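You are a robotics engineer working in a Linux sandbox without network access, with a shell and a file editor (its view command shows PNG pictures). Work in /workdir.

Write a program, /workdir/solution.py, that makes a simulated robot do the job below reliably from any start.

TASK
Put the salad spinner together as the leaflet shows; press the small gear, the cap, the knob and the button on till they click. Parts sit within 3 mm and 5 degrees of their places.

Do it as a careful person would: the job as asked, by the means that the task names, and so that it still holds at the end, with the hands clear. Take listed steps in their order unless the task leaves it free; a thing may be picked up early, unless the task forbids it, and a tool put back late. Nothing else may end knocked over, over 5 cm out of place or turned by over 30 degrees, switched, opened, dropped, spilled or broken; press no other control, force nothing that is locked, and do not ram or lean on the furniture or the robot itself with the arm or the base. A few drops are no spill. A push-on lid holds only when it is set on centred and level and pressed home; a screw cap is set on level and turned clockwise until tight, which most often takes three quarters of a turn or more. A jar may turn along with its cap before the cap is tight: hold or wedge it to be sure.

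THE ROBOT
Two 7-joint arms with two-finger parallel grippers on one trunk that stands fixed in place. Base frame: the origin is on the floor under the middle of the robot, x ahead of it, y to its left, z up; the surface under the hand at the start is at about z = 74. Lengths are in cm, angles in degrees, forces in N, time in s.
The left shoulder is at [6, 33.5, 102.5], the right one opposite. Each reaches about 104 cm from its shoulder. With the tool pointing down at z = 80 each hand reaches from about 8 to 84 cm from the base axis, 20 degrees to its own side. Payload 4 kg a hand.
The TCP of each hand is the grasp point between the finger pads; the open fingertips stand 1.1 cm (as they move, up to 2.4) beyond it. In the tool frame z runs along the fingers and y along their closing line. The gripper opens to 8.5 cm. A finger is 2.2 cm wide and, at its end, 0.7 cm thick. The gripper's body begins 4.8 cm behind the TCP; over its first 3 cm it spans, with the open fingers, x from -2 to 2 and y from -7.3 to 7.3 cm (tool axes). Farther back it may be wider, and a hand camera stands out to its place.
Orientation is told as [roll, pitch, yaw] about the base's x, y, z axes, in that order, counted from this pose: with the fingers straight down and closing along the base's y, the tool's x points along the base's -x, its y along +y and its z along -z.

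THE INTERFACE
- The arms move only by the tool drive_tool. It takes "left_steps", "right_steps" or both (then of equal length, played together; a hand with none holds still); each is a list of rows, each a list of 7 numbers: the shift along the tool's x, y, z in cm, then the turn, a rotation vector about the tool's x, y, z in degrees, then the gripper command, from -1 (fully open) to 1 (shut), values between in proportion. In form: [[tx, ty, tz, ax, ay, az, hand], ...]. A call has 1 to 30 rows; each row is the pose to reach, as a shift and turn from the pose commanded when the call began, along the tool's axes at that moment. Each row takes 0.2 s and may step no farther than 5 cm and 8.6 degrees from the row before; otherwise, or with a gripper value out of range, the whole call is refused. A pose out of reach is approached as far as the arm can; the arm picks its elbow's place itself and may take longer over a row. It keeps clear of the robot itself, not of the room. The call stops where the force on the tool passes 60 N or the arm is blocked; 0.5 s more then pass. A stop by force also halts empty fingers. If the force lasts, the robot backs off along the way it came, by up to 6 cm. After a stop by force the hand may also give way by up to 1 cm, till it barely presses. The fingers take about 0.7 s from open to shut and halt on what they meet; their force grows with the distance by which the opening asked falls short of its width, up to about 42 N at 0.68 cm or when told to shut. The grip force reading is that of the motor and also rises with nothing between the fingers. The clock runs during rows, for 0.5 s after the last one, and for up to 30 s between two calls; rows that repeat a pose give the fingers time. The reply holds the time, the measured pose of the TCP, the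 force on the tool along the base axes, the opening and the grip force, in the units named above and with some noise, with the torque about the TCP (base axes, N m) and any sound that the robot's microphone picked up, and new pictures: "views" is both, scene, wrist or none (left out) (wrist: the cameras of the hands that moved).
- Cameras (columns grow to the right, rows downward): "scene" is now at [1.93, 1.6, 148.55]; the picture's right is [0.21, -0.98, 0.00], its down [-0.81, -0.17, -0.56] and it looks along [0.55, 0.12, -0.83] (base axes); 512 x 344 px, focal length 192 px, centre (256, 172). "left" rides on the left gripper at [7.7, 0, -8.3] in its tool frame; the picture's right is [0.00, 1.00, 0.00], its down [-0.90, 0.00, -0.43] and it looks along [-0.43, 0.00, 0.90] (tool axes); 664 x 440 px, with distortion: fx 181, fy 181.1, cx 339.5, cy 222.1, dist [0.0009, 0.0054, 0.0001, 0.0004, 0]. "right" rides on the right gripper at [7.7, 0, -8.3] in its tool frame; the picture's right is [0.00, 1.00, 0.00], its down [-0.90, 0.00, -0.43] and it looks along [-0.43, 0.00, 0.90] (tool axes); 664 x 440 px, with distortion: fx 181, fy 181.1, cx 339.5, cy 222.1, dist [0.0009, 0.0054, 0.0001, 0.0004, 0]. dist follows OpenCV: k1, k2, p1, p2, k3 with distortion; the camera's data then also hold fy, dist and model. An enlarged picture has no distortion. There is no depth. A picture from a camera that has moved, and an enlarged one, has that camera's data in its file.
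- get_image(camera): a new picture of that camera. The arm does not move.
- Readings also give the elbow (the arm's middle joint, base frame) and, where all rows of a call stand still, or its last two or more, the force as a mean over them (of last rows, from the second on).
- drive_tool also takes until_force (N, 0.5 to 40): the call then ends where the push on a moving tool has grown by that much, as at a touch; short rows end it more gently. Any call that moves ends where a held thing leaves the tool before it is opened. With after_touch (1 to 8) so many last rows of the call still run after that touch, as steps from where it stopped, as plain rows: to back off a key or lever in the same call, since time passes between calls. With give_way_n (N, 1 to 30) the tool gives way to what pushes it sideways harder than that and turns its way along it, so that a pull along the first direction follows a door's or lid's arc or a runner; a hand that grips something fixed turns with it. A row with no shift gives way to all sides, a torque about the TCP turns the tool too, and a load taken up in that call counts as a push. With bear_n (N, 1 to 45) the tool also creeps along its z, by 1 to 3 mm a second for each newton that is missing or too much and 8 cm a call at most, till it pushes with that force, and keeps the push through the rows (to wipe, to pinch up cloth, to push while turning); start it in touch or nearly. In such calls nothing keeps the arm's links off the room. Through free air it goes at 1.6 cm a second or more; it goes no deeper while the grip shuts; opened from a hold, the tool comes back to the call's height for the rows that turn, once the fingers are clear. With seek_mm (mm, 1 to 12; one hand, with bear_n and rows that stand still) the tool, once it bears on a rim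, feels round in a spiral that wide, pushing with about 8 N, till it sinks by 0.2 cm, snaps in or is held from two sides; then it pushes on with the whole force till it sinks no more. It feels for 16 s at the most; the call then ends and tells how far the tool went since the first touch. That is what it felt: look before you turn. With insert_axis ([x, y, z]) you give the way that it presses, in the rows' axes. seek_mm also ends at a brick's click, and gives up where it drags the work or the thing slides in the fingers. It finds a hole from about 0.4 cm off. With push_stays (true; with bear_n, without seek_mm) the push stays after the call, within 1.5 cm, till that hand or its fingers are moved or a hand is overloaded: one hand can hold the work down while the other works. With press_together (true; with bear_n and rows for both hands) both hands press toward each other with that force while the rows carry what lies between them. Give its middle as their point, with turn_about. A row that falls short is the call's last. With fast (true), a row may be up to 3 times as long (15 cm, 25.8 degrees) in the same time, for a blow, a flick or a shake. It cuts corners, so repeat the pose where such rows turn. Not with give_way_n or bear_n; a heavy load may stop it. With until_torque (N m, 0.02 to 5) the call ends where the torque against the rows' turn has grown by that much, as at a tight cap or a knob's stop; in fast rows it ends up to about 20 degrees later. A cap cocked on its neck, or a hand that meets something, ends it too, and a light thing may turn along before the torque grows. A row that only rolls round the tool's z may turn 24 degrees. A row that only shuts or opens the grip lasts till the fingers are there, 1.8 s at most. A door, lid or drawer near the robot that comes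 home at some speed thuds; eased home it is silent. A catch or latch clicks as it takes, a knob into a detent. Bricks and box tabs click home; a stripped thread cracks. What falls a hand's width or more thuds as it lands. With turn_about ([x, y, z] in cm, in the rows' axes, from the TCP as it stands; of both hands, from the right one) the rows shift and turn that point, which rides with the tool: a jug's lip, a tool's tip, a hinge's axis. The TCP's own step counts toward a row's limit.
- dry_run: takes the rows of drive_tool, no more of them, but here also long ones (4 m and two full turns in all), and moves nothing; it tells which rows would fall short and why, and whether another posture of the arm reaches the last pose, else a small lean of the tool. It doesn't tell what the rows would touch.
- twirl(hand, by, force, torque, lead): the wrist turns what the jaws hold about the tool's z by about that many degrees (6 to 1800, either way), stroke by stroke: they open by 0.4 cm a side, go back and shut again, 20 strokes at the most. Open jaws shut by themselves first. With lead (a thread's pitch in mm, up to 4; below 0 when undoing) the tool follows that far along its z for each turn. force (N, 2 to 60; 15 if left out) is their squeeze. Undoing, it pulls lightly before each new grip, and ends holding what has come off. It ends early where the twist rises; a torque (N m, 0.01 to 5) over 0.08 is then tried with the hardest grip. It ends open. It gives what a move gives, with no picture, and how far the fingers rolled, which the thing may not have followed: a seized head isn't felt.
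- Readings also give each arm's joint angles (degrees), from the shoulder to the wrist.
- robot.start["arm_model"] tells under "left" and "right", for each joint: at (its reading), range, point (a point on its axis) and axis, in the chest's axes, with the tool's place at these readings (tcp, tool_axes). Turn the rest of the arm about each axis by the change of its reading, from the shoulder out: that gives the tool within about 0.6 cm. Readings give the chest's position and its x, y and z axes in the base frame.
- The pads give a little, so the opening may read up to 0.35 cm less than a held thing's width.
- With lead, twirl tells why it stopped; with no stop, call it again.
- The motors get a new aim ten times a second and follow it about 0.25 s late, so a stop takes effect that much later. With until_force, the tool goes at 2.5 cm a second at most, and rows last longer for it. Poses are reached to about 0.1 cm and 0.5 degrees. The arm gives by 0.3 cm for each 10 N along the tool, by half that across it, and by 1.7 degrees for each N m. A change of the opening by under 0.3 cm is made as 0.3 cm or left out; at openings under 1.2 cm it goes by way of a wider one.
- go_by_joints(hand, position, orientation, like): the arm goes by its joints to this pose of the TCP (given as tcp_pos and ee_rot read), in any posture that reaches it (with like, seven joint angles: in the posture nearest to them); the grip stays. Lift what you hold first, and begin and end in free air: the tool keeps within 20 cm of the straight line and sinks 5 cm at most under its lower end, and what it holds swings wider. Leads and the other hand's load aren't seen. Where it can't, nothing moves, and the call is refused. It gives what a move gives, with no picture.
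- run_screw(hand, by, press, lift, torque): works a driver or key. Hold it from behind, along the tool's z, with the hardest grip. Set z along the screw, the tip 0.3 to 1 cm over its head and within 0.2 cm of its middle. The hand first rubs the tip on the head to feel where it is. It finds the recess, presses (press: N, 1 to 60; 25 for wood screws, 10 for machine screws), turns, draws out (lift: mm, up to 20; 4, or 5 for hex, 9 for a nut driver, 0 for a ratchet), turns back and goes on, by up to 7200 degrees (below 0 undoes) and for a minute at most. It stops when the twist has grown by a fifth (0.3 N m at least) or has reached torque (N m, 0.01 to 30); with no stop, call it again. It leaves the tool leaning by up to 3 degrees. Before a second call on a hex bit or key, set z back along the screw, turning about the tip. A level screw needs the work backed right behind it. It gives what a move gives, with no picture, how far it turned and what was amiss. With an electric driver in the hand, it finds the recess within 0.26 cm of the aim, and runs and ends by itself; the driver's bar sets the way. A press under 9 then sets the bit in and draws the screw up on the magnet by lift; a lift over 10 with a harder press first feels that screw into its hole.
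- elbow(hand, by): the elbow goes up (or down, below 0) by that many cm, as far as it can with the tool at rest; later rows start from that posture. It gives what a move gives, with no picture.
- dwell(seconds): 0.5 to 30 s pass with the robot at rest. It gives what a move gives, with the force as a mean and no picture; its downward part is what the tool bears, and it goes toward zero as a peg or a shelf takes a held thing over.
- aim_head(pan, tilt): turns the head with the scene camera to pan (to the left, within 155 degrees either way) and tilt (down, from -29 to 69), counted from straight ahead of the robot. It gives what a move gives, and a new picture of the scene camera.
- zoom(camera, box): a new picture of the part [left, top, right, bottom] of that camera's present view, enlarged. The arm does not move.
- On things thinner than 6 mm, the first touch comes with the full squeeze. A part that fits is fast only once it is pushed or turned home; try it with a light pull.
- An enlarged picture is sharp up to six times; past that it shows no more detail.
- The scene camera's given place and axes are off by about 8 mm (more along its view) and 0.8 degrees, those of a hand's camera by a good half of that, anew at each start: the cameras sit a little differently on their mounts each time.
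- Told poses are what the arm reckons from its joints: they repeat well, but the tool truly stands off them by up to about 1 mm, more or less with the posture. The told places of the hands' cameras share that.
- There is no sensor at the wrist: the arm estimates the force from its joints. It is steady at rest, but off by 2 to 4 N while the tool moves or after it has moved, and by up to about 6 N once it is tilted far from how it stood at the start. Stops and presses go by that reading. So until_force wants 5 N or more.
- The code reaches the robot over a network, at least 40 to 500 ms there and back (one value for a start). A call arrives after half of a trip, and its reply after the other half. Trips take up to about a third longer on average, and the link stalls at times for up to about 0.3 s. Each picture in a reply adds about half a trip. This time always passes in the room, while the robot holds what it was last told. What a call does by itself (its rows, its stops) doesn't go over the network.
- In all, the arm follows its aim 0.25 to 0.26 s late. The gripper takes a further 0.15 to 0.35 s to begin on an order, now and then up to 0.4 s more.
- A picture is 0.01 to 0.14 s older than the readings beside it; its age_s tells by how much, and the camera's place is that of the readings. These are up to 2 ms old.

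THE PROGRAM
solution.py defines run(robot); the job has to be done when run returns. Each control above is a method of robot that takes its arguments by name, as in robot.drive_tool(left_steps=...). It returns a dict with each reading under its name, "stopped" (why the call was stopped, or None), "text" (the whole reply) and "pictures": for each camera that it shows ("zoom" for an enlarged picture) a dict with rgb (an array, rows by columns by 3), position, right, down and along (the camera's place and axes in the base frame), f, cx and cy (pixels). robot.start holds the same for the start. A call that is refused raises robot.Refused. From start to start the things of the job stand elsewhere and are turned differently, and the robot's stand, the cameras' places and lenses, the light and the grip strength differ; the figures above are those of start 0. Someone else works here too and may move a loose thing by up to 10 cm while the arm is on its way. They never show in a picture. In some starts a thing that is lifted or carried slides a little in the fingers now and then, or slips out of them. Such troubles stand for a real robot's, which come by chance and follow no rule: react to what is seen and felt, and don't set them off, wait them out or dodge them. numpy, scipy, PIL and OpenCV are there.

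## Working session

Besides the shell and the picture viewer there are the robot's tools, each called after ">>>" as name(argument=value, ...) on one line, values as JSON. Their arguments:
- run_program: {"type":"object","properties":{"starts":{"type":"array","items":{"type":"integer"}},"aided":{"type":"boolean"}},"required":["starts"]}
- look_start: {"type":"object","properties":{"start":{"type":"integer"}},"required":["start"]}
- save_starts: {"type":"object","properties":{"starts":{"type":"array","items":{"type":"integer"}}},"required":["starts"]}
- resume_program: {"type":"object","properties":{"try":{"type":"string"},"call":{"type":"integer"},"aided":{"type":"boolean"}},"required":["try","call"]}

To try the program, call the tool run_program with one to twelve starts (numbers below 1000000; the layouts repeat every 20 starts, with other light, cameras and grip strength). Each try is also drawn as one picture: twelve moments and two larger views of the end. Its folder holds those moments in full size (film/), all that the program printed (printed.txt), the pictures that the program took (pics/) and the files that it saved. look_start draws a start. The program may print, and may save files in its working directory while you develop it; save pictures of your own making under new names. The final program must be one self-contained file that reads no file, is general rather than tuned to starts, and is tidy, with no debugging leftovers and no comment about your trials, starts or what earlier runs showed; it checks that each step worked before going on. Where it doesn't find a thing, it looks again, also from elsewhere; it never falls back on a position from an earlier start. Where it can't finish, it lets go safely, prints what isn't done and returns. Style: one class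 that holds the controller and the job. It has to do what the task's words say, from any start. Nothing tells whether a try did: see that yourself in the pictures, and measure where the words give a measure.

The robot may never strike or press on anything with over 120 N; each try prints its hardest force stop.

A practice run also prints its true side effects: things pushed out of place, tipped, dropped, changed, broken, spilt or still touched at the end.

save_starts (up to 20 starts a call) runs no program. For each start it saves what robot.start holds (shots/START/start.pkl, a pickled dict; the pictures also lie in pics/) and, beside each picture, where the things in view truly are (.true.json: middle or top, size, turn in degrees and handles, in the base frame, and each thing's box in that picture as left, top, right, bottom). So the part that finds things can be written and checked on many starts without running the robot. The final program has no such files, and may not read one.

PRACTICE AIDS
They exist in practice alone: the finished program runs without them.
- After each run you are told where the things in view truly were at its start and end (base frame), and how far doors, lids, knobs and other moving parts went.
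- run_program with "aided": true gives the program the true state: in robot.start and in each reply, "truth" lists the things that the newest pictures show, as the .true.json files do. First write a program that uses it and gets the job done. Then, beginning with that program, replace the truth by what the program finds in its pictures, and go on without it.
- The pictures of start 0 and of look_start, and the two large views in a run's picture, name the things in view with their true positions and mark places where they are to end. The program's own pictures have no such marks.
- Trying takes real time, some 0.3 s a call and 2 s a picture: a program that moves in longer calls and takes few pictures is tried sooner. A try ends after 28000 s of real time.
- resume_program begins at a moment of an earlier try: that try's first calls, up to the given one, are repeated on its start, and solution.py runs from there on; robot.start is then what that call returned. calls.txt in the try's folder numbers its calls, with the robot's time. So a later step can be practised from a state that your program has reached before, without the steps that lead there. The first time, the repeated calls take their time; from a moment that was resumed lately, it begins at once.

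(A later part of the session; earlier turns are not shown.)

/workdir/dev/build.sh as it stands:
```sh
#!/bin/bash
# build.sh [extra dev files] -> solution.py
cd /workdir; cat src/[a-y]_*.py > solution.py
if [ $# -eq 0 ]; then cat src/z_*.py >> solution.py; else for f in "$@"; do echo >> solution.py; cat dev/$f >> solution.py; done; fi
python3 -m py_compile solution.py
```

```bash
        v, u = np.unravel_index(np.argmax(score), score.shape)
        found.append(upright(*at_height(plan.eye, plan.points[v, u], floor + part.patch_height)[:2],
                             floor))
        cv2.circle(score, (int(u), int(v)), int(radius + 2 * MAP_SCALE), 0, -1)
    return found


'''+s[b:]
a=s.index('def middle_of'); b=s.index('def colour_centre')
s=s[:a]+s[b:]
s=s.replace('''"f": view.f / factor,
                              "centre": (view.centre + 0.5) / factor - 0.5})''','''"f": view.f / factor,
                              "centre": (view.centre + 0.5) / factor - 0.5,
                              "size": np.array(image.shape[1::-1])})''')
s=s.replace('''    return points.reshape(-1, 3)[np.argmax(score)], float(score.max())''','''    return points.reshape(-1, 3)[np.argmax(score)]''')
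s=s.replace("fit.confirmed - 0.35 * fit.expected","fit.confirmed - 0.45 * fit.expected")
s+='''

def find_spin(views, name, frame, others):
    """The frame turned about its axis so that the part's posts lie on edges."""
    shape = SHAPES[name]

    def score(spin):
        spun = Frame(frame.R @ turn_z(spin), frame.p)
        edges = [expected_edges(view, shape[1:], spun, [*others, (shape[:1], frame)]) for view in views]
        return sum(shift_scores(view, pixels, normals, 4).max()
                   for view, (_, pixels, normals) in zip(views, edges))

    return Frame(frame.R @ turn_z(max(range(0, 360, 3), key=score)), frame.p)


def fit_large(views, name, guess, others=(), rise=0.4, tilt=4.0, mount=None):
    """Fit a large part that stands about as guessed, however it is turned about its axis."""
    shape, spread = SHAPES[name], (2, 2, rise, tilt, 1e-3)
    if not shape[-1].at.any():
        return fit_shape(views, shape, guess, spread, 1.6, others, mount)
    fit = fit_shape(views, shape[:1], guess, spread, 1.6, others, mount)
    return fit_shape(views, shape, find_spin(fit.cameras, name, fit.frame, others), (*spread[:4], 3),
                     0, others, fit.mount)


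'''
open(p,'w').write(s)
E
cat > src/m_motion.py <<'E'
class SpinnerJob:
    """The controller of both arms and the assembly job.

    One hand works at a time while the other rests.  A step that goes wrong raises RuntimeError;
    the job then frees the hand, looks again and repeats the step.
    """

    def __init__(self, robot):
        self.robot = robot
        self.reading = robot.start
        self.hand = "left"
        self.yaw = {hand: robot.start[hand + "_ee_rot"][2] for hand in SIDE}
        self.grip = {hand: -1.0 for hand in SIDE}
        self.mount = {camera: np.zeros(6) for camera in (*SIDE, "scene")}
        self.lens = {hand: self.lens_of(robot.start["pictures"][hand], self.tool(hand)) for hand in SIDE}
        self.wood = {}
        self.plan = None
        self.leaflet = np.zeros((0, 3))
        self.where = {}
        self.measured = set()
        self.built = []
        self.clicked = set()
        self.held = None
        self.floor = {}
        self.step = None
        self.attempt = 0

    # ------------------------------------------------------------------------------- readings
    def pose(self, hand=None):
        hand = hand or self.hand
        return np.array([*self.reading[hand + "_tcp_pos"], *self.reading[hand + "_ee_rot"][:2],
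                         self.yaw[hand]], float)

    def tool(self, hand=None):
        return tool_frame(self.pose(hand))

    def opening(self):
        return float(self.reading[self.hand + "_gripper_width"])

    def upward_force(self):
        return float(self.reading[self.hand + "_force"][2])

    def note(self, reply):
        """Keep a reply's readings, with the yaws counted on through whole turns, and its click."""
        self.reading = reply
        for hand in SIDE:
            self.yaw[hand] += wrap(reply[hand + "_ee_rot"][2] - self.yaw[hand])
        if any(sound in str(reply.get("heard")) for sound in ("snap", "click")):
            self.clicked.add(self.step)
        return reply

    # --------------------------------------------------------------------------------- motion
    def rows(self, poses):
        here, rows, last = inverse(self.tool()), [], np.zeros(3)
        for pose in poses:
            there = compose(here, tool_frame(pose))
            rotvec = Rotation.from_matrix(there.R).as_rotvec(degrees=True)
            other_way = rotvec * (1 - 360 / max(np.linalg.norm(rotvec), 1e-9))
            last = min(rotvec, other_way, key=lambda v: np.linalg.norm(v - last) + 1e3 * (not v.any()))
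            rows.append([*map(float, there.p), *map(float, last), self.grip[self.hand]])
        return rows

    def drive(self, rows, **options):
        return self.note(self.robot.drive_tool(**{self.hand + "_steps": rows}, **options))

    def move(self, *poses, step=3.5, **options):
        """Go through the poses along straight lines; tell whether nothing stopped the tool."""
        path = between([self.pose(), *poses], step, 7.5)
        while path:
            turned = np.abs(np.array(path)[:, 3:] - self.pose()[3:]).sum(axis=1)
            count = min([30, *np.flatnonzero(turned > 160)[:1]])
            if self.drive(self.rows(path[:count]), **options)["stopped"]:
                return False
            path = path[count:]
            if path and np.linalg.norm((path[0] - self.pose())[:3]) > 4.8:
                path = between([self.pose(), path[0]], step, 7.5) + path[1:]
        return True

    def go(self, *poses, within=0.4, **options):
        """Go through the poses in free air and end within so many cm of the last."""
        for _ in range(4):
            if not self.move(*poses, **options):
                raise RuntimeError("a move was stopped: " + self.reading["stopped"])
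            miss, poses = np.abs(self.pose() - poses[-1]), poses[-1:]
            if miss[:3].max() < within and miss[3:].max() < 0.2 + 4 * within:
                return
        if miss[:3].max() > 0.4 or miss[3:].max() > 2:
            raise RuntimeError("a pose was out of reach")

    def feel(self, pose, force=7):
        """Creep to the pose until the tool meets something; give the distance that is left."""
        self.move(pose, step=0.25, until_force=force)
        return float(np.linalg.norm((self.pose() - pose)[:3]))

    def set_opening(self, width):
        self.grip[self.hand] = float(np.clip(1 - 2 * width / FULL_OPENING, -1, 1))
        self.drive([[0.0] * 6 + [self.grip[self.hand]]] * 3)

    def obstacles(self, *ignored):
        """Points on all that stands about, but for the parts named and the one in the hand."""
        ignored = (*ignored, self.held and self.held.name)
        return np.vstack([self.leaflet, [[0, 0, 0]], *(place(frame, SURFACES[name])
                          for name, frame in self.where.items() if name not in ignored)])

    def is_free(self, tool, obstacles, margin):
        """Whether the hand and its load keep this far from the obstacles and well above the table."""
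        lowest = place(tool, hand_corners(self.opening()))[..., 2].min()
        gap = hand_gap(tool, self.opening(), obstacles)
        if self.held:
            load = compose(tool, self.held.frame)
            lowest = min(lowest, lowest_point(self.held.name, load))
            gap = min(gap, part_gap(self.held.name, load, obstacles))
        return gap > margin and lowest > TABLE + 4.5

    def route(self, start, goal):
        """The poses that lead up, across above all obstacles and down to the goal."""
        obstacles = self.obstacles()
        for height in np.arange(max(start[2], goal[2]), 116, 1.5):
            up, over = raised(self.hand, start, height), raised(self.hand, goal, height)
            if all(self.is_free(tool_frame(pose), obstacles, 2.0)
                   for pose in [up, *between([up, over], 2.5, 12)]):
                return [up, over, goal]
        raise RuntimeError("there is no free way")

    def travel(self, tool, within=0.4):
        """Go to the tool frame over everything in the way, and come down to it with care."""
        if self.reading[self.hand + "_elbow"][2] < SHOULDER_HEIGHT + 5:
            self.note(self.robot.elbow(hand=self.hand, by=15))
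        up, over, goal = self.route(self.pose(), pose_of(self.hand, tool))
        if over[2] > goal[2] + 0.5:
            self.go(up, up, over, within=1.0)
            self.go(goal, within=within, step=1.0, until_force=14)
        else:
            self.go(up, up, goal, within=within)

    def can_follow(self, tools):
        """Ask the arm whether it can go from here to each of the tool frames in turn."""
        poses = [self.pose()]
        for tool in tools:
            goal = pose_of(self.hand, tool)
            height = max(poses[-1][2], goal[2]) + 6
            poses += [raised(self.hand, poses[-1], height), raised(self.hand, goal, height), goal]
        reply = self.robot.dry_run(**{self.hand + "_steps": self.rows(between(poses, 100, 45)[:30])})
        return "short" not in reply["text"]

    def rest(self):
        """Draw the hand back to its side and bring the arm into its usual posture."""
        rest, here = REST_POSE[self.hand], self.pose()
        outward = unit(here[:2] - SHOULDER[self.hand])
        above = raised(self.hand, here, max(here[2], rest[2]))
        self.move(above, above, np.array([*SHOULDER[self.hand] + 38 * outward, 108, *here[3:]]))
        self.note(self.robot.go_by_joints(hand=self.hand, position=rest[:3].tolist(),
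                                          orientation=rest[3:].tolist(), like=REST_JOINTS))
        self.yaw[self.hand] = rest[5] + wrap(self.yaw[self.hand] - rest[5])

    def use(self, hand):
        if hand != self.hand:
            self.rest()
            self.hand = hand

    def use_nearest(self, *points):
        """Work with the hand that has the points most comfortably in its reach."""
        def strain(hand):
            spans = [np.linalg.norm(point[:2] - SHOULDER[hand]) for point in points]
            return max(max(span, 95 - span) for span in spans) - 3 * (hand == self.hand)
        self.use(min(SIDE, key=strain))

E
cat > src/n_seeing.py <<'E'
    # -------------------------------------------------------------------------------- cameras
    @staticmethod
    def lens_of(picture, carrier):
        """A camera's data in the frame that carries it."""
        axes = np.array([picture["right"], picture["down"], picture["along"]], float)
        return SimpleNamespace(eye=local(carrier, picture["position"]), axes=axes @ carrier.R,
                               f=picture["f"], centre=np.array([picture["cx"], picture["cy"]]),
                               size=np.array(picture["rgb"].shape[1::-1], float))

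    def look(self, centre, radius, camera=None):
        """An enlarged picture of the ball about the centre, as far as the camera sees it."""
        camera = camera or self.hand
        lens, tool = self.lens[camera], self.tool() if camera in SIDE else None
        middle = (np.asarray(centre) if tool is None else local(tool, centre)) - lens.eye
        ball = middle @ lens.axes.T + radius * np.vstack([np.eye(3), -np.eye(3)])[[0, 1, 3, 4]]
        pixels = ball[:, :2] / np.maximum(ball[:, 2:], 1.0) * lens.f + lens.centre
        low, high = (np.clip(bound, 0, lens.size) for bound in (pixels.min(axis=0), pixels.max(axis=0)))
        half = lens.size / 2 * min(max(*(1.15 * (high - low) / lens.size), 1 / MAX_ZOOM), 1)
        mid = np.clip((low + high) / 2, half, lens.size - half)
        box = [int(round(v)) for v in (*(mid - half), *(mid + half))]
        picture = self.robot.zoom(camera=camera, box=box)["pictures"]["zoom"]
        return make_view(picture, self.mount[camera], tool, self.opening())

    def others(self, name, tool=None):
        """The shapes and frames of the known parts that may hide some of this one."""
        near = middle_of(name, self.where[name])
        frames = {other: frame for other, frame in self.where.items()
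                  if other in self.measured and np.linalg.norm(frame.p - near) < 22}
        if self.held:
            frames[self.held.name] = compose(tool or self.tool(), self.held.frame)
        return [(SHAPES[other], frame) for other, frame in frames.items() if other != name]

    def viewpoints(self, name, distance, R=None, twist=None):
        """Two tool frames that show the part well and from far apart."""
        part, lens, obstacles = PARTS[name], self.lens[self.hand], self.obstacles()
        middle = middle_of(name, self.where[name])
        if R is None:
            twist = twist or 90 + 25 * (self.attempt % 3)
            yaw = azimuth(middle[:2] - SHOULDER[self.hand]) + SIDE[self.hand] * twist
            R = tool_frame([0, 0, 0, 0, 0, yaw]).R
        probes = middle + [0, 0, part.height / 2 + 0.1] + np.array(
            [share * part.radius * heading(angle) for share in (0.3, 1.05) for angle in range(0, 360, 30)])
        options = []
        for extra, slant, bearing in itertools.product((0, 4, 9, 15), (14, 27, 40), range(0, 360, 30)):
            way = turn_z(bearing) @ turn([0, np.radians(slant), 0]) @ UP
            eye = middle + (distance + extra) * way
            tool = Frame(R, eye - R @ lens.eye)
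            if reaches(self.hand, tool) and self.is_free(tool, obstacles, 2.5):
                view = SimpleNamespace(**{**vars(lens), "eye": eye, "axes": lens.axes @ R.T,
                                          "size": lens.size, "tool": tool, "opening": self.opening()})
                margin = in_picture(view, project(view, probes), 40).mean()
                seen = in_sight(view, probes, self.others(name, tool)).mean()
                options.append((seen + 0.3 * margin - 0.012 * extra, way, tool))
        if len(options) < 2:
            raise RuntimeError(f"the {name} cannot be looked at")
        pair = max(itertools.combinations(options, 2), key=lambda pair: pair[0][0] + pair[1][0]
                   - max(pair[0][1] @ pair[1][1], 0.55) * 1.5)
        return sorted((tool for _, _, tool in pair), key=lambda t: np.linalg.norm(t.p - self.tool().p))

    def views_of(self, name, doubt, distance=None, **attitude):
        """Two pictures of the part, whose place is known within the doubt."""
        part, views = PARTS[name], []
        radius = np.hypot(part.radius, part.height / 2)
        for tool in self.viewpoints(name, distance or 16 + 1.1 * radius, **attitude):
            self.travel(tool, within=1.0)
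            views.append(self.look(middle_of(name, self.where[name]), radius + doubt))
        return views

    # ---------------------------------------------------------------------------------- finding
    def allowed_area(self, plan, name):
        """Where on the plan view the part may be: not at the leaflet nor where other parts are."""
        x, y = plan.points[..., 0], plan.points[..., 1]
        allowed = x < 90
        if len(self.leaflet):
            foot = self.leaflet[self.leaflet[:, 2] == self.leaflet[0, 2]]
            allowed &= x < np.interp(y, foot[:, 1], foot[:, 0], left=np.inf, right=np.inf)
        for other in self.measured - {name}:
            if PARTS[other].colour == PARTS[name].colour:
                point = place(self.where[other], [0, 0, PARTS[other].patch_height])
                cx, cy, _ = at_height(plan.eye, point, plan.points[0, 0, 2])
                allowed &= np.hypot(x - cx, y - cy) > PARTS[other].patch + 0.5
        return allowed

    def survey(self):
        """Look over the table with the head camera; give the possible places of every part."""
        reply = self.robot.aim_head(pan=0, tilt=56)
        self.lens["scene"] = self.lens_of(reply["pictures"]["scene"], upright(0, 0, 0))
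        wide = make_view(reply["pictures"]["scene"], self.mount["scene"], None, 0)
        views = [wide] + [self.look([48, y, TABLE], 25, "scene") for y in (-28, 30)]
        plan = plan_view(views, wood_colour(wide))
        self.leaflet = leaflet_points(plan, leaflet_area(plan))
        found = {name: sightings(plan, name, self.allowed_area(plan, name)) for name in PARTS}
        if found["bowl"] and "bowl" not in self.measured:
            view = self.look(np.mean([frame.p for frame in found["bowl"]], axis=0), 25, "scene")
            found["bowl"].sort(key=lambda frame: -fit_large([view], "bowl", frame).support)
            found["small gear"].sort(key=lambda frame: np.linalg.norm(frame.p - found["bowl"][0].p) < 5)
        for name, frames in found.items():
            if frames and name not in self.measured:
                self.where[name] = frames[0]
        return found

    def scan(self, name, point):
        """Look about the point with the hand camera; give the places where the part may be."""
        if not self.held:
            self.use_nearest(point)
        outward = point[:2] - SHOULDER[self.hand]
        span, yaw = np.linalg.norm(outward), azimuth(outward) + SIDE[self.hand] * 90
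        R = tool_frame([0, 0, 0, 0, 0, yaw]).R
        eye = np.array([*SHOULDER[self.hand] + np.clip(span, 34, 60) * unit(outward), TABLE + 27])
        tool, obstacles = Frame(R, eye - R @ self.lens[self.hand].eye), self.obstacles()
        while not self.is_free(tool, obstacles, 3.0) and tool.p[2] < 112:
            tool = moved(tool, UP)
        self.travel(tool, within=1.0)
        view = self.look([*point[:2], TABLE], 20)
        self.wood.setdefault(self.hand, wood_colour(view))
        self.plan = plan_view([view], self.wood[self.hand])
        found = sightings(self.plan, name, self.allowed_area(self.plan, name))
        if self.built and name != "bowl":
            top = self.where[name].p[2] if name in self.built else self.where[self.top_part()].p[2] + 1
            plan = plan_view([view], self.wood[self.hand], top + 1)
            reach = 22 if name in self.built else 10
            near = np.linalg.norm((plan.points - self.where["bowl"].p)[..., :2], axis=2) < reach
            found = (name not in self.built) * found + sightings(plan, name, near & self.allowed_area(plan, name))
        return found

    def top_part(self):
        """The large part that is uppermost on the spinner."""
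        return [name for name in self.built if PARTS[name].radius > 5][-1]

    def record(self, name, frame):
        """Keep a measured frame; the parts that are built together have moved with it."""
        if name in self.built:
            shift = (frame.p - self.where[name].p) * [1, 1, 0]
            for other in self.built:
                self.where[other] = moved(self.where[other], shift)
        self.where[name] = frame
        self.measured.add(name)

    def measure(self, name, doubt=1.0, **attitude):
        """Fit the part near its recorded place; tell whether the pictures bear the fit out."""
        views, guess = self.views_of(name, doubt, **attitude), self.where[name]
        others = self.others(name)
        if not is_small(name):
            fit = fit_large(views, name, guess, others)
        elif name in self.built:
            fit = refine(views, name, guess, others)
        else:
            middle = colour_centre(views, self.wood[self.hand], name, middle_of(name, guess))
            fit = search_pose(views, name, middle, others)
        if fit.support < 0.45:
            return False
        self.record(name, fit.frame)
        return True

    def places_to_search(self, name):
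        if name in self.where:
            yield self.where[name].p
        if not self.held:
            self.rest()
            for frame in self.survey()[name]:
                yield frame.p
            for y, x in itertools.product((-30, -5, 20, 42), (32, 58)):
                yield np.array([x, y, TABLE])

    def search(self, name, check):
        """Look for the part, ever farther afield, until the check accepts a place."""
        last, tried = self.where.get(name), []
        for point in self.places_to_search(name):
            for frame in self.scan(name, point):
                if all(np.linalg.norm(frame.p - other.p) > 2 for other in tried):
                    tried.append(frame)
                    if name in self.built:
                        self.record(name, frame)
                    self.where[name] = frame
                    if check(name):
                        return
        if last:
            self.record(name, last)
        raise RuntimeError(f"the {name} was not found")

    def locate(self, name):
        """Measure the part with the working hand, wherever it is now."""
        if name not in self.measured or not self.measure(name):
            self.search(name, lambda name: self.measure(name, doubt=2.0))

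    def calibrate(self, name):
        """Find how the hand camera sits on its mount, from a flat part that lies on the table."""
        hand = self.hand
        views = self.views_of(name, 2.5, twist=45)
        views += self.views_of(name, 2.5, distance=20, twist=135)
        views += self.views_of(name, 2.5, twist=225)
        fit = fit_large(views, name, self.where[name], rise=1e-3, tilt=0.01, mount=np.zeros(6))
        if fit.support < 0.45:
            return False
        self.mount[hand] = fit.mount
        self.record(name, fit.frame)
        return True

E
cat > src/p_job.py <<'E'
    # --------------------------------------------------------------------------------- planning
    def seat(self, name):
        """The upright frame of the part once it is in its place."""
        step = STEPS[name]
        base = self.where[step.base]
        entry = place(base, np.add(step.seat, step.depth * UP))
        return upright(*entry - step.depth * UP, azimuth(base.R[:, 0]) + CRANK_ANGLE)

    def is_seated(self, name, gap=0.35):
        """Whether the part's recorded frame is that of its place, but for a gap under it."""
        offset = self.where[name].p - self.seat(name).p
        return np.hypot(*offset[:2]) < 0.4 and abs(offset[2]) < gap and tilt_of(self.where[name]) < 5

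    def free_spots(self, name):
        """Points of the bare table, well apart, where the part can be set down."""
        bare = cv2.morphologyEx((self.plan.maps["wood"] > 0.5).astype(np.uint8), cv2.MORPH_CLOSE,
                                np.ones((3, 3)))
        room = cv2.distanceTransform(bare, cv2.DIST_L2, 5)[::8, ::8] / MAP_SCALE - PARTS[name].radius
        points = self.plan.points[::8, ::8] - UP
        span = np.linalg.norm(points[..., :2] - SHOULDER[self.hand], axis=2)
        way = np.linalg.norm(points - self.where[name].p, axis=2)
        cost = 0.15 * way + 0.3 * np.abs(span - 52) - np.minimum(room, 8)
        spots = []
        for point in points[room > 3][np.argsort(cost[room > 3])]:
            if len(spots) < 8 and all(np.linalg.norm(point - spot) > 6 for spot in spots):
                spots.append(point)
        return spots

    def picks(self, name, pitches, gap):
        """Ways to take the part as it lies, best first: the tool's pitch and frame on the part."""
        frame, width = self.where[name], 2 * BANDS[name].radius
        obstacles = self.obstacles(name)
        floor = max(lowest_point(name, frame) + 0.16, self.floor.get(name, 0))
        corners, options = hand_corners(width + 1.2), []
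        lean = azimuth(frame.R[2]) if tilt_of(frame) > 3 else 0
        for pitch, spin in itertools.product(pitches, lean + np.arange(0, 360, 15)):
            R = frame.R @ tool_frame([0, 0, 0, 0, pitch, spin]).R
            slant, roll = angle_between(R[:, 2], -UP), abs(angle_between(R[:, 1], UP) - 90)
            if slant > 50 or roll > (32 if abs(pitch) < 40 else 3):
                continue
            best = None
            for grasp, hold in grasps(name, pitch, spin):
                heights = place(compose(frame, grasp), corners)[..., 2]
                if (hold > 0.45 and heights[:2].min() > floor and heights[4:].min() > floor + 1
                        and (best is None or min(hold, 1.5) > best[1] + 0.04)):
                    best = grasp, min(hold, 1.5)
            if best:
                twist = twist_of(self.hand, compose(frame, best[0]))
                cost = (pitches[pitch] + slant / 30 + roll / 30 - 2 * min(best[1], 1.1)
                        + abs(twist - 130) / 250)
                options.append((cost, pitch, best[0]))
        own = SURFACES[name][np.hypot(*(SURFACES[name] - [BANDS[name].x, 0, 0]).T[:2]) > width / 2 + 0.5]
        for _, pitch, grasp in sorted(options, key=lambda option: option[0]):
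            tool = compose(frame, grasp)
            path = [moved(tool, -back * tool.R[:, 2]) for back in (0, 1.5, 3)] + [moved(tool, 3 * UP)]
            if (hand_gap(grasp, width + 1.2, own[own[:, 2] > BANDS[name].low]) > 0.25 and all(
                    reaches(self.hand, t) and hand_gap(t, width + 1.2, obstacles) > gap for t in path)):
                yield pitch, grasp

    def puts(self, name, grasp, pitch, spots):
        """Frames in which the part so grasped can be let go: on its seat, or else at the spots.

        At a spot it is stood on its base if the grasp allows, or else laid down so that the next
        grasp can do that.
        """
        obstacles, opening = self.obstacles(name), 2 * BANDS[name].radius + 1.2
        if abs(pitch) < 88:
            slant = np.clip(pitch, -65, 65)
        else:
            slant = pitch - np.copysign(90, pitch)
        for spot in spots or [self.seat(name).p]:
            outward = azimuth(spot[:2] - SHOULDER[self.hand])
            yaws = outward + SIDE[self.hand] * np.array([90, 120, 60, 150, 180, 40, 210, 25, 235])
            if name == "large gear" and not spots:
                yaws = [azimuth((self.seat(name).R @ grasp.R)[:, 1]) - 90]
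            for yaw in yaws:
                goal = Frame(tool_frame([0, 0, 0, 0, slant, yaw]).R @ grasp.R.T, spot)
                if spots:
                    goal = moved(goal, (spot - middle_of(name, goal)) * [1, 1, 0]
                                 + (TABLE - lowest_point(name, goal)) * UP)
                    next_twist = SIDE[self.hand] * (azimuth(-goal.R[:, 2]) - outward) % 360
                    if part_gap(name, goal, obstacles) < 3 or abs(pitch) > 88 and not 40 < next_twist < 240:
                        continue
                tool = compose(goal, grasp)
                heights = place(tool, hand_corners(opening))[..., 2]
                if (reaches(self.hand, tool) and reaches(self.hand, moved(tool, 5 * UP))
                        and heights[:2].min() > TABLE + 0.1 and heights[6:].min() > TABLE + 1.5
                        and hand_gap(tool, opening, obstacles) > (1.5 if spots else 0.05)):
                    yield goal

    def choose(self, name):
        """A grasp of the part and the frame to bring it to, and whether that is its seat."""
        direct = {0: 0, 12: 0.8, -12: 0.8, 24: 1.6, -24: 1.6}
        standing = {0: 0, 25: 0.2, 45: 0.3, 55: 0.3, 65: 0.4, 75: 0.9, 85: 1.2}
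        lying = {90: 0, 115: 0, 135: 0, 155: 0}
        asked = 0
        for pitches in (direct, standing, lying):
            spots = [] if pitches is direct else self.free_spots(name)
            pitches = {sign * pitch: cost for pitch, cost in pitches.items() for sign in (1, -1)}
            for gap in (0.8, 0.3):
                for pitch, grasp in self.picks(name, pitches, gap):
                    for goal in itertools.islice(self.puts(name, grasp, pitch, spots), 2):
                        asked += 1
                        if asked < 40 and self.can_follow([compose(self.where[name], grasp),
                                                           compose(goal, grasp)]):
                            return grasp, goal, not spots
        raise RuntimeError(f"there is no way to take the {name}")

    # --------------------------------------------------------------------------------- handling
    def pick(self, name, grasp):
        """Take the part and lift it."""
        frame, width = self.where[name], 2 * BANDS[name].radius
        tool = compose(frame, grasp)
        self.set_opening(width + 1.2)
        self.travel(moved(tool, -3 * tool.R[:, 2]), within=0.1)
        fit = self.fit_here(name, frame)
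        if fit.support < 0.35 or np.linalg.norm(fit.frame.p - frame.p) > 0.6:
            raise RuntimeError(f"the {name} is no longer where it was")
        self.go(pose_of(self.hand, moved(tool, -1.5 * tool.R[:, 2])), within=0.06, step=0.5, until_force=10)
        if self.feel(pose_of(self.hand, tool), 8) > 0.25:
            self.floor[name] = place(self.tool(), hand_corners(self.opening()))[:2, :, 2].min() + 0.15
            self.move(pose_of(self.hand, moved(tool, -3 * tool.R[:, 2])), step=1.0)
            raise RuntimeError(f"the fingers met something beside the {name}")
        self.set_opening(0)
        if not -0.5 < self.opening() - width < 0.3:
            self.let_go()
            raise RuntimeError(f"the fingers did not close on the {name} as they should")
        self.held = SimpleNamespace(name=name, frame=compose(inverse(self.tool()), frame), taken=frame)
        self.floor.pop(name, None)
        self.go(self.pose() + [0, 0, 3, 0, 0, 0], step=0.75)

    def fit_here(self, name, guess, leeway=0.3):
        """Fit the part in one picture from where the hand is."""
        part = PARTS[name]
        view = self.look(middle_of(name, guess), np.hypot(part.radius, part.height / 2) + 0.8)
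        fits = [fit_shape([view], SHAPES[name], guess, (k * leeway,) * 3 + (12 * k * leeway,) * 2,
                          k * leeway, self.others(name), windows=(9, 7, 5, 4, 3, 2)) for k in (0.5, 3)]
        return fits[merit(fits[1]) > merit(fits[0]) + 0.05 * fits[0].expected]

    def check_grip(self):
        """Measure how the part sits in the fingers now."""
        name = self.held.name
        if self.opening() < 2 * BANDS[name].radius - 0.6:
            raise RuntimeError(f"the {name} slipped out")
        self.where[name] = compose(self.tool(), self.held.frame)
        fit = self.fit_here(name, self.where[name])
        if fit.support < 0.35:
            raise RuntimeError(f"the {name} does not sit well in the fingers")
        self.held.frame = compose(inverse(self.tool()), fit.frame)

    def tool_for(self, goal):
        """The tool frame that brings the held part's base and axis to those of the goal."""
        R = self.tool().R @ self.held.frame.R
        return compose(Frame(turn_onto(R[:, 2], goal.R[:, 2]) @ R, goal.p), inverse(self.held.frame))

    def let_go(self):
        """Open the fingers a little and draw them back."""
        self.set_opening(self.opening() + 1.4)
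        if self.held:
            self.where[self.held.name], self.held = compose(self.tool(), self.held.frame), None
        tool = self.tool()
        self.move(pose_of(self.hand, moved(tool, -3 * tool.R[:, 2])), step=0.75)

    def put_down(self, goal):
        """Set the held part on the table."""
        name = self.held.name
        self.travel(compose(moved(goal, 3 * UP), inverse(self.held.frame)))
        self.check_grip()
        self.go(pose_of(self.hand, self.tool_for(moved(goal, 1.2 * UP))), step=0.5, until_force=10)
        self.feel(pose_of(self.hand, self.tool_for(moved(goal, -0.4 * UP))), 6)
        self.move(self.pose() + [0, 0, 0.1, 0, 0, 0])
        self.let_go()
        self.measured.add(name)

    def locate_base(self, name, **attitude):
        """Measure the part that this one goes on, even if the spinner has been moved."""
        base = STEPS[name].base
        if not self.measure(base, **attitude):
            self.search(self.top_part(), lambda top: self.measure(top, doubt=2.0))
            if not self.measure(base, **attitude):
                raise RuntimeError(f"the {base} could not be measured")

    def set_on(self, goal):
        """Bring the held part to its seat, feel it down all the way and let it go."""
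        name, attitude = self.held.name, compose(goal, inverse(self.held.frame)).R
        step = STEPS[name]
        self.locate_base(name, R=attitude)
        seat = self.seat(name)
        self.travel(compose(Frame(goal.R, seat.p + (step.depth + 2) * UP), inverse(self.held.frame)))
        across, along = attitude[:, 1], np.cross(attitude[:, 1], UP)
        for nudge in [0 * UP, 0 * UP, *(0.18 * k * way for k in (1, -1) for way in (along, across))]:
            self.check_grip()
            aim = moved(seat, nudge)
            self.go(pose_of(self.hand, self.tool_for(moved(aim, (step.depth + 0.6) * UP))),
                    within=0.05, step=0.5, until_force=10)
            down = pose_of(self.hand, self.tool_for(moved(aim, -0.5 * UP)))
            if self.feel(down, 7) < 0.9 or self.feel(down, 6) < 0.9:
                self.let_go()
                return
            self.go(pose_of(self.hand, self.tool_for(moved(aim, (step.depth + 1.5) * UP))), step=0.5)
        raise RuntimeError(f"the {name} did not go down onto its seat")

    def press(self, name):
        """Press the seated part with the shut fingertips until it clicks."""
        top = place(self.where[name], [0, 0, PARTS[name].height])
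        self.use_nearest(top)
        self.set_opening(0)
        outward = azimuth(top[:2] - SHOULDER[self.hand])
        for pitch, twist in ((0, 90), (12, 180), (24, 180), (-12, 180)):
            R = tool_frame([0, 0, 0, 0, pitch, outward + SIDE[self.hand] * twist]).R
            tool = Frame(R, top - R @ [-np.sign(pitch) * PAD_HALF_WIDTH, 0, tip_depth(0)])
            if reaches(self.hand, moved(tool, 3 * UP)):
                break
        self.travel(moved(tool, 2.5 * UP), within=0.1)
        if self.feel(pose_of(self.hand, moved(tool, -0.8 * UP)), 6) < 0.2:
            raise RuntimeError(f"the {name} was not under the fingers")
        way, travelled = unit(R[:, 2] - UP) @ R, 0.0
        while name not in self.clicked and self.upward_force() < PRESS_LIMIT - 2 and travelled < 3:
            length = min(0.3, 0.025 * (PRESS_LIMIT - self.upward_force()))
            self.push(way * length)
            travelled += length
        self.push(way * 0.1)
        self.push(-way * (travelled + 0.5))
        self.go(pose_of(self.hand, moved(tool, 2.5 * UP)), step=1.0)

    def push(self, shift):
        self.drive([[*map(float, share * shift), 0.0, 0.0, 0.0, self.grip[self.hand]]
                    for share in (0.33, 0.67, 1, 1)])

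    def recover(self):
        """After a mishap, set down what the hand still holds and draw the hand back."""
        if self.held and self.opening() > 0.4:
            try:
                self.put_down(self.held.taken)
            except (RuntimeError, self.robot.Refused) as trouble:
                print("Could not put it back:", trouble)
        if self.held:
            name = self.held.name
            self.let_go()
            self.where[name] = upright(*self.where[name].p[:2], TABLE)
            self.measured.discard(name)
        self.rest()

    # -------------------------------------------------------------------------------------- job
    def prepare(self):
        """Find the parts, calibrate both hand cameras and measure the bowl."""
        self.survey()
        for name in ("cover", "lid"):
            if name not in self.measured:
                self.search(name, self.calibrate)
        self.locate("bowl")
        self.built = ["bowl"]
        return True

    def bring(self, name):
        """Take the part to its seat, or at least into a lie from which that can be done."""
        self.use_nearest(*(self.where[part].p for part in (name, "bowl") if part in self.where))
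        self.measured.discard(name)
        self.locate(name)
        if self.is_seated(name):
            return True
        near = [other for other in self.where if other not in self.measured
                and np.linalg.norm(self.where[other].p - self.where[name].p) < PARTS[other].radius + 9]
        for other in near if PARTS[name].radius < 5 else ():
            self.locate(other)
        grasp, goal, to_seat = self.choose(name)
        self.pick(name, grasp)
        if not to_seat:
            self.put_down(goal)
            self.rest()
            return False
        self.set_on(goal)
        self.set_opening(FULL_OPENING)
        self.built.append(name)
        seen = self.measure(name)
        self.built.remove(name)
        if not seen or not self.is_seated(name):
            raise RuntimeError(f"the {name} is not on its seat")
        return True

    def fit_on(self, name):
        """One go at a step of the leaflet; tell whether the step is done."""
        if name not in self.built:
            if not self.bring(name):
                return False
            self.built.append(name)
        if STEPS[name].clicks and name not in self.clicked:
            self.press(name)
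            if name not in self.clicked:
                raise RuntimeError(f"the {name} did not click")
        return True

    def persist(self, action, *arguments):
        """Repeat the action until it tells that it is done, recovering from each mishap."""
        for self.attempt in range(10):
            try:
                if action(*arguments):
                    return True
            except (RuntimeError, self.robot.Refused) as trouble:
                print("Trying again:", trouble)
                self.recover()
        return False

    def run(self):
        for self.hand in SIDE:
            self.rest()
        done = set()
        if self.persist(self.prepare):
            for self.step in STEPS:
                if not self.persist(self.fit_on, self.step):
                    break
                done.add(self.step)
        self.rest()
        missing = [name for name in STEPS if name not in done]
        print("Not done: " + ", ".join(missing) if missing else "The salad spinner is assembled.")
E
cat > src/z_run.py <<'E'


def run(robot):
    SpinnerJob(robot).run()
E
sed -i 's/^from collections import namedtuple/import itertools\nfrom collections import namedtuple/' src/a_head.py
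cat > dev/dbg.py <<'E'
import time as _t, traceback as _tb
TN={'bowl':'spinner bowl','basket':'spinner basket','cover':'basket cover','lid':'spinner lid','small gear':'small gear','large gear':'large gear','cap':'gear cap','knob':'crank knob','button':'brake button'}
_LOG=open('trace.txt','w'); _J=[None]
def _p(*a): print(_J[0].robot._n,_J[0].hand[0],*a,file=_LOG,flush=True)
def _truth(name,frame):
    t=_J[0].robot._T.get(TN[name])
    return '' if not t else f" err {(middle_of(name,frame)-t['centre']).round(2)} T{t['tilt']}"
def _sh(name,f):
    return f"{name} {f.frame.p.round(2)} t{tilt_of(f.frame):.1f} y{azimuth(f.frame.R[:,0]):.0f} sup {f.support:.2f} {f.confirmed:.0f}/{f.expected} st{f.strain:.2f}"+(f" lead {f.lead:.2f}" if hasattr(f,'lead') else '')+_truth(name,f.frame)
_depth=[0]
def _wrapfit(fn):
    def g(views,name,*a,**k):
        _depth[0]+=1
        try: f=fn(views,name,*a,**k)
        finally: _depth[0]-=1
        if not _depth[0]: _p(fn.__name__,_sh(name,f),'' if f.mount is None else f"mount {np.degrees(f.mount[:3]).round(2)} {f.mount[3:].round(2)}")
        return f
    return g
fit_large=_wrapfit(fit_large); search_pose=_wrapfit(search_pose); refine=_wrapfit(refine)
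class D(SpinnerJob):
    def fit_here(s,name,guess,*a,**k):
        f=super().fit_here(name,guess,*a,**k); _p('held' if s.held else 'here',_sh(name,f),'d',((f.frame.p-guess.p)@s.tool().R).round(2),'w',s.opening()); return f
    def feel(s,pose,*a,**k):
        d=super().feel(pose,*a,**k); _p('feel left %.2f'%d,'F',s.reading[s.hand+'_force'],s.reading.get('heard') or ''); return d
    def push(s,sh):
        super().push(sh); s._pf=getattr(s,'_pf',[])+[f"{s.upward_force():.0f}"+('*' if s.reading.get('heard') else '')]
    def press(s,name):
        s._pf=[]
        try: super().press(name)
        finally: _p('press',name,' '.join(s._pf))
    def choose(s,name):
        t=_t.time(); n=s.robot._n; g,goal,d=super().choose(name)
        _p('plan',name,'seat' if d else f'stage t{tilt_of(goal):.0f}','pick',pose_of(s.hand,compose(s.where[name],g)).round(0),'put',pose_of(s.hand,compose(goal,g)).round(0),'tips',(g.p+g.R[:,2]*tip_depth(2*BANDS[name].radius)).round(2),f'{_t.time()-t:.1f}s',s.robot._n-n,'dry'); return g,goal,d
    def survey(s):
        f=super().survey(); _p('survey',' '.join(f"{n[:5]}:{len(v)}"+(f"/{np.linalg.norm((v[0].p-s.robot._T[TN[n]]['centre'])[:2]):.1f}" if v and TN[n] in s.robot._T else '') for n,v in f.items()),'leaf',s.leaflet[:,0].min(initial=999).round()); return f
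    def scan(s,name,point):
        f=super().scan(name,point); _p('scan',name,[x.p.round(1).tolist() for x in f],s.robot._T.get(TN[name],{}).get('centre','')); return f
    def recover(s):
        _p('MISHAP',_tb.format_exc().strip().split('\n')[-1][:200],'@',[f.name for f in _tb.extract_tb(__import__('sys').exc_info()[2])][1:],s.reading[s.hand+'_joint angles']); super().recover()
    def is_seated(s,name,*a,**k):
        o=s.where[name].p-s.seat(name).p
        if np.linalg.norm(o)<3: _p('seated?',name,o.round(2),'tilt %.1f'%tilt_of(s.where[name]))
        return super().is_seated(name,*a,**k)
def run(robot):
    j=D(_Rec(robot)); _J[0]=j; t=_t.time()
    try: j.run()
    except Exception: _p(_tb.format_exc()); print('CRASH',_tb.format_exc()[-600:])
    _p('end',f'{_t.time()-t:.0f}s','robot t',j.reading['t'])
E
cat > dev/rec.py <<'E'
import pickle as _pk
class _Rec:
    """Development only: logs every call and reply."""
    def __init__(s,robot):
        s._r=robot; s.start=robot.start; s.Refused=robot.Refused; s._f=open('log.pkl','wb'); s._n=0; s._T={}
        s._dump('start',{},robot.start)
    def _dump(s,name,kw,r):
        for t in r.get('truth',[]): s._T[t['name']]=t
        if 'pictures' in r:
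            r={**r,'pictures':{k:{**p,'rgb':cv2.imencode('.jpg',p['rgb'],[1,97,cv2.IMWRITE_JPEG_SAMPLING_FACTOR,cv2.IMWRITE_JPEG_SAMPLING_FACTOR_444])[1]} for k,p in r['pictures'].items()}}
        _pk.dump((s._n,name,kw,r),s._f); s._f.flush()
    def __getattr__(s,name):
        def f(**kw):
            r=getattr(s._r,name)(**kw)
            s._n+=1
            s._dump(name,kw,r)
            return r
        return f
E
cat > dev/lg.py <<'E'
import pickle,glob,cv2
def path(run): return run if '/' in run else sorted(glob.glob(f'/workdir/runs/{run}*'))[0]
def load(run,pics=True):
    out=[]
    with open(path(run)+'/log.pkl','rb') as f:
        while True:
            try: out.append(pickle.load(f))
            except (EOFError,pickle.UnpicklingError): break
            for p in out[-1][3].get('pictures',{}).values():
                if pics and p['rgb'].ndim<3: p['rgb']=cv2.imdecode(p['rgb'],1)
    return out
E
dev/build.sh rec.py dbg.py; wc -l solution.py; df -h /workdir | tail -1; du -sh runs; python3 - <<'E'
import sys; sys.path.insert(0,'/workdir/dev')
from lg import load
for n,name,kw,r in load('008_start0'):
    if name=='dry_run': print({k:str(v)[:400] for k,v in r.items()})
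E
```

```text
1546 solution.py
/dev/vda        252G  1.9G   80G   3% /
448M	runs
{'stopped': 'None', 'text': 'every row is in reach', 'every row is in reach': '', 'truth': "[{'name': 'spinner bowl', 'centre': [49.3, 11.9, 79.3], 'size': [18.4, 18.4, 10.6], 'yaw': -88.0, 'tilt': 0, 'foot_top_z': [74.0, 84.6]}, {'name': 'spinner basket', 'centre': [49.3, 11.8, 80.7], 'size': [15.6, 15.6, 11.4], 'yaw': 58.0, 'tilt': 0, 'foot_top_z': [75.0, 86.4]}, {'name': 'basket cover', 'centre': [49.3, 11.7, 83.8], 'size': [15.8, 15.8, 1.4], 'yaw': -4.0, 'tilt': 0, 'foot_top_z': [83.", 'pictures': '{}'}
{'stopped': 'None', 'text': 'right hand would fall short: row 4, 5 (row 4: joint 5, 7 at its end (1 is at the shoulder); short by 0.9 cm and 52.0 degrees; another posture of the arm reaches the last pose)', 'right hand would fall short': 'row 4, 5 (row 4: joint 5, 7 at its end (1 is at the shoulder); short by 0.9 cm and 52.0 degrees; another posture of the arm reaches the last pose)', 'truth': "[{'name': 'spinner bowl', 'centre': [49.3, 11.9, 79.3], 'size': [18.4, 18.4, 10.6], 'yaw': -88.0, 'tilt': 0, 'foot_top_z': [74.0, 84.6]}, {'name': 'spinner basket', 'centre': [49.3, 11.8, 80.7], 'size': [15.6, 15.6, 11.4], 'yaw': 58.0, 'tilt': 0, 'foot_top_z': [75.0, 86.4]}, {'name': 'basket cover', 'centre': [49.3, 11.7, 83.8], 'size': [15.8, 15.8, 1.4], 'yaw': -4.0, 'tilt': 0, 'foot_top_z': [83.", 'pictures': '{}'}
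{'stopped': 'None', 'text': 'right hand would fall short: row 4, 5 (row 4: joint 7 at its end (1 is at the shoulder); short by 1.8 cm and 100.0 degrees; another posture of the arm reaches the last pose)', 'right hand would fall short': 'row 4, 5 (row 4: joint 7 at its end (1 is at the shoulder); short by 1.8 cm and 100.0 degrees; another posture of the arm reaches the last pose)', 'truth': "[{'name': 'spinner bowl', 'centre': [49.3, 11.9, 79.3], 'size': [18.4, 18.4, 10.6], 'yaw': -88.0, 'tilt': 0, 'foot_top_z': [74.0, 84.6]}, {'name': 'spinner basket', 'centre': [49.3, 11.8, 80.7], 'size': [15.6, 15.6, 11.4], 'yaw': 58.0, 'tilt': 0, 'foot_top_z': [75.0, 86.4]}, {'name': 'basket cover', 'centre': [49.3, 11.7, 83.8], 'size': [15.8, 15.8, 1.4], 'yaw': -4.0, 'tilt': 0, 'foot_top_z': [83.", 'pictures': '{}'}
{'stopped': 'None', 'text': 'right hand would fall short: row 3, 4, 5 (row 3: joint 7 at its end (1 is at the shoulder); short by 2.0 cm and 115.0 degrees; another posture of the arm reaches the last pose)', 'right hand would fall short': 'row 3, 4, 5 (row 3: joint 7 at its end (1 is at the shoulder); short by 2.0 cm and 115.0 degrees; another posture of the arm reaches the last pose)', 'truth': "[{'name': 'spinner bowl', 'centre': [49.3, 11.9, 79.3], 'size': [18.4, 18.4, 10.6], 'yaw': -88.0, 'tilt': 0, 'foot_top_z': [74.0, 84.6]}, {'name': 'spinner basket', 'centre': [49.3, 11.8, 80.7], 'size': [15.6, 15.6, 11.4], 'yaw': 58.0, 'tilt': 0, 'foot_top_z': [75.0, 86.4]}, {'name': 'basket cover', 'centre': [49.3, 11.7, 83.8], 'size': [15.8, 15.8, 1.4], 'yaw': -4.0, 'tilt': 0, 'foot_top_z': [83.", 'pictures': '{}'}
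```

```bash
cd /workdir; sed -i 's/return "short" not in reply\["text"\]/return "every row is in reach" in reply["text"]/' src/m_motion.py; dev/build.sh rec.py dbg.py; cat > dev/tr.sh <<'E'
#!/bin/bash
# tr.sh run-prefix [grep pattern]
for d in /workdir/runs/$1*; do echo "== $(basename $d)"; grep -E "${2:-.}" $d/trace.txt | cut -c1-${W:-210}; done
E
chmod +x dev/tr.sh
```

```text
(no output)
```

>>> run_program(starts=[0], aided=true)

```text
start 0: the program ran to its end; ended at 1092 s after 499 calls; force stops 0; side effects: none; picture: runs/010_start0/film.png
truly, at the start (base frame, cm): spinner bowl middle [56.9, 6.9, 79.3], turned -91.0 degrees; spinner basket middle [45.2, 40.2, 79.7], turned 58.0 degrees; basket cover middle [65.5, 30.0, 74.7], turned 0.0 degrees; spinner lid middle [64.3, -14.0, 75.9], turned -90.0 degrees; large gear middle [46.5, -28.5, 75.8], turned -119.0 degrees; small gear middle [45.3, -6.9, 75.7], turned 121.0 degrees; gear cap middle [39.1, -8.4, 75.1], turned -161.0 degrees; crank knob middle [42.9, -14.3, 75.7], turned -33.0 degrees; brake button middle [37.3, -29.6, 75.1], turned 107.0 degrees; prep board middle [45.4, -18.3, 74.3], turned -95.0 degrees; spinner leaflet middle [86.4, 11.2, 87.3], turned -92.0 degrees
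truly, at the end (base frame, cm): spinner bowl middle [57.0, 6.9, 79.3], turned -91.0 degrees; spinner basket middle [57.0, 7.0, 80.7], turned -14.0 degrees; basket cover middle [57.0, 6.9, 83.8], turned -57.0 degrees; spinner lid middle [57.0, 7.0, 85.8], turned -21.0 degrees; large gear middle [61.7, 5.1, 86.1], turned -82.0 degrees; small gear middle [57.0, 7.0, 86.0], turned 160.0 degrees; gear cap middle [61.6, 5.1, 87.6], turned -95.0 degrees; crank knob middle [62.0, 2.5, 87.5], turned -23.0 degrees; brake button middle [51.9, 9.0, 86.1], turned -180.0 degrees; checked tea towel middle [76.7, 63.5, 76.4], its own corners [[80.3, 58.5, 74.1], [64.6, 65.3, 74.1], [69.2, 56.8, 74.1], [95.3, 70.0, 74.1]], 17% lying open
The salad spinner is assembled.
```

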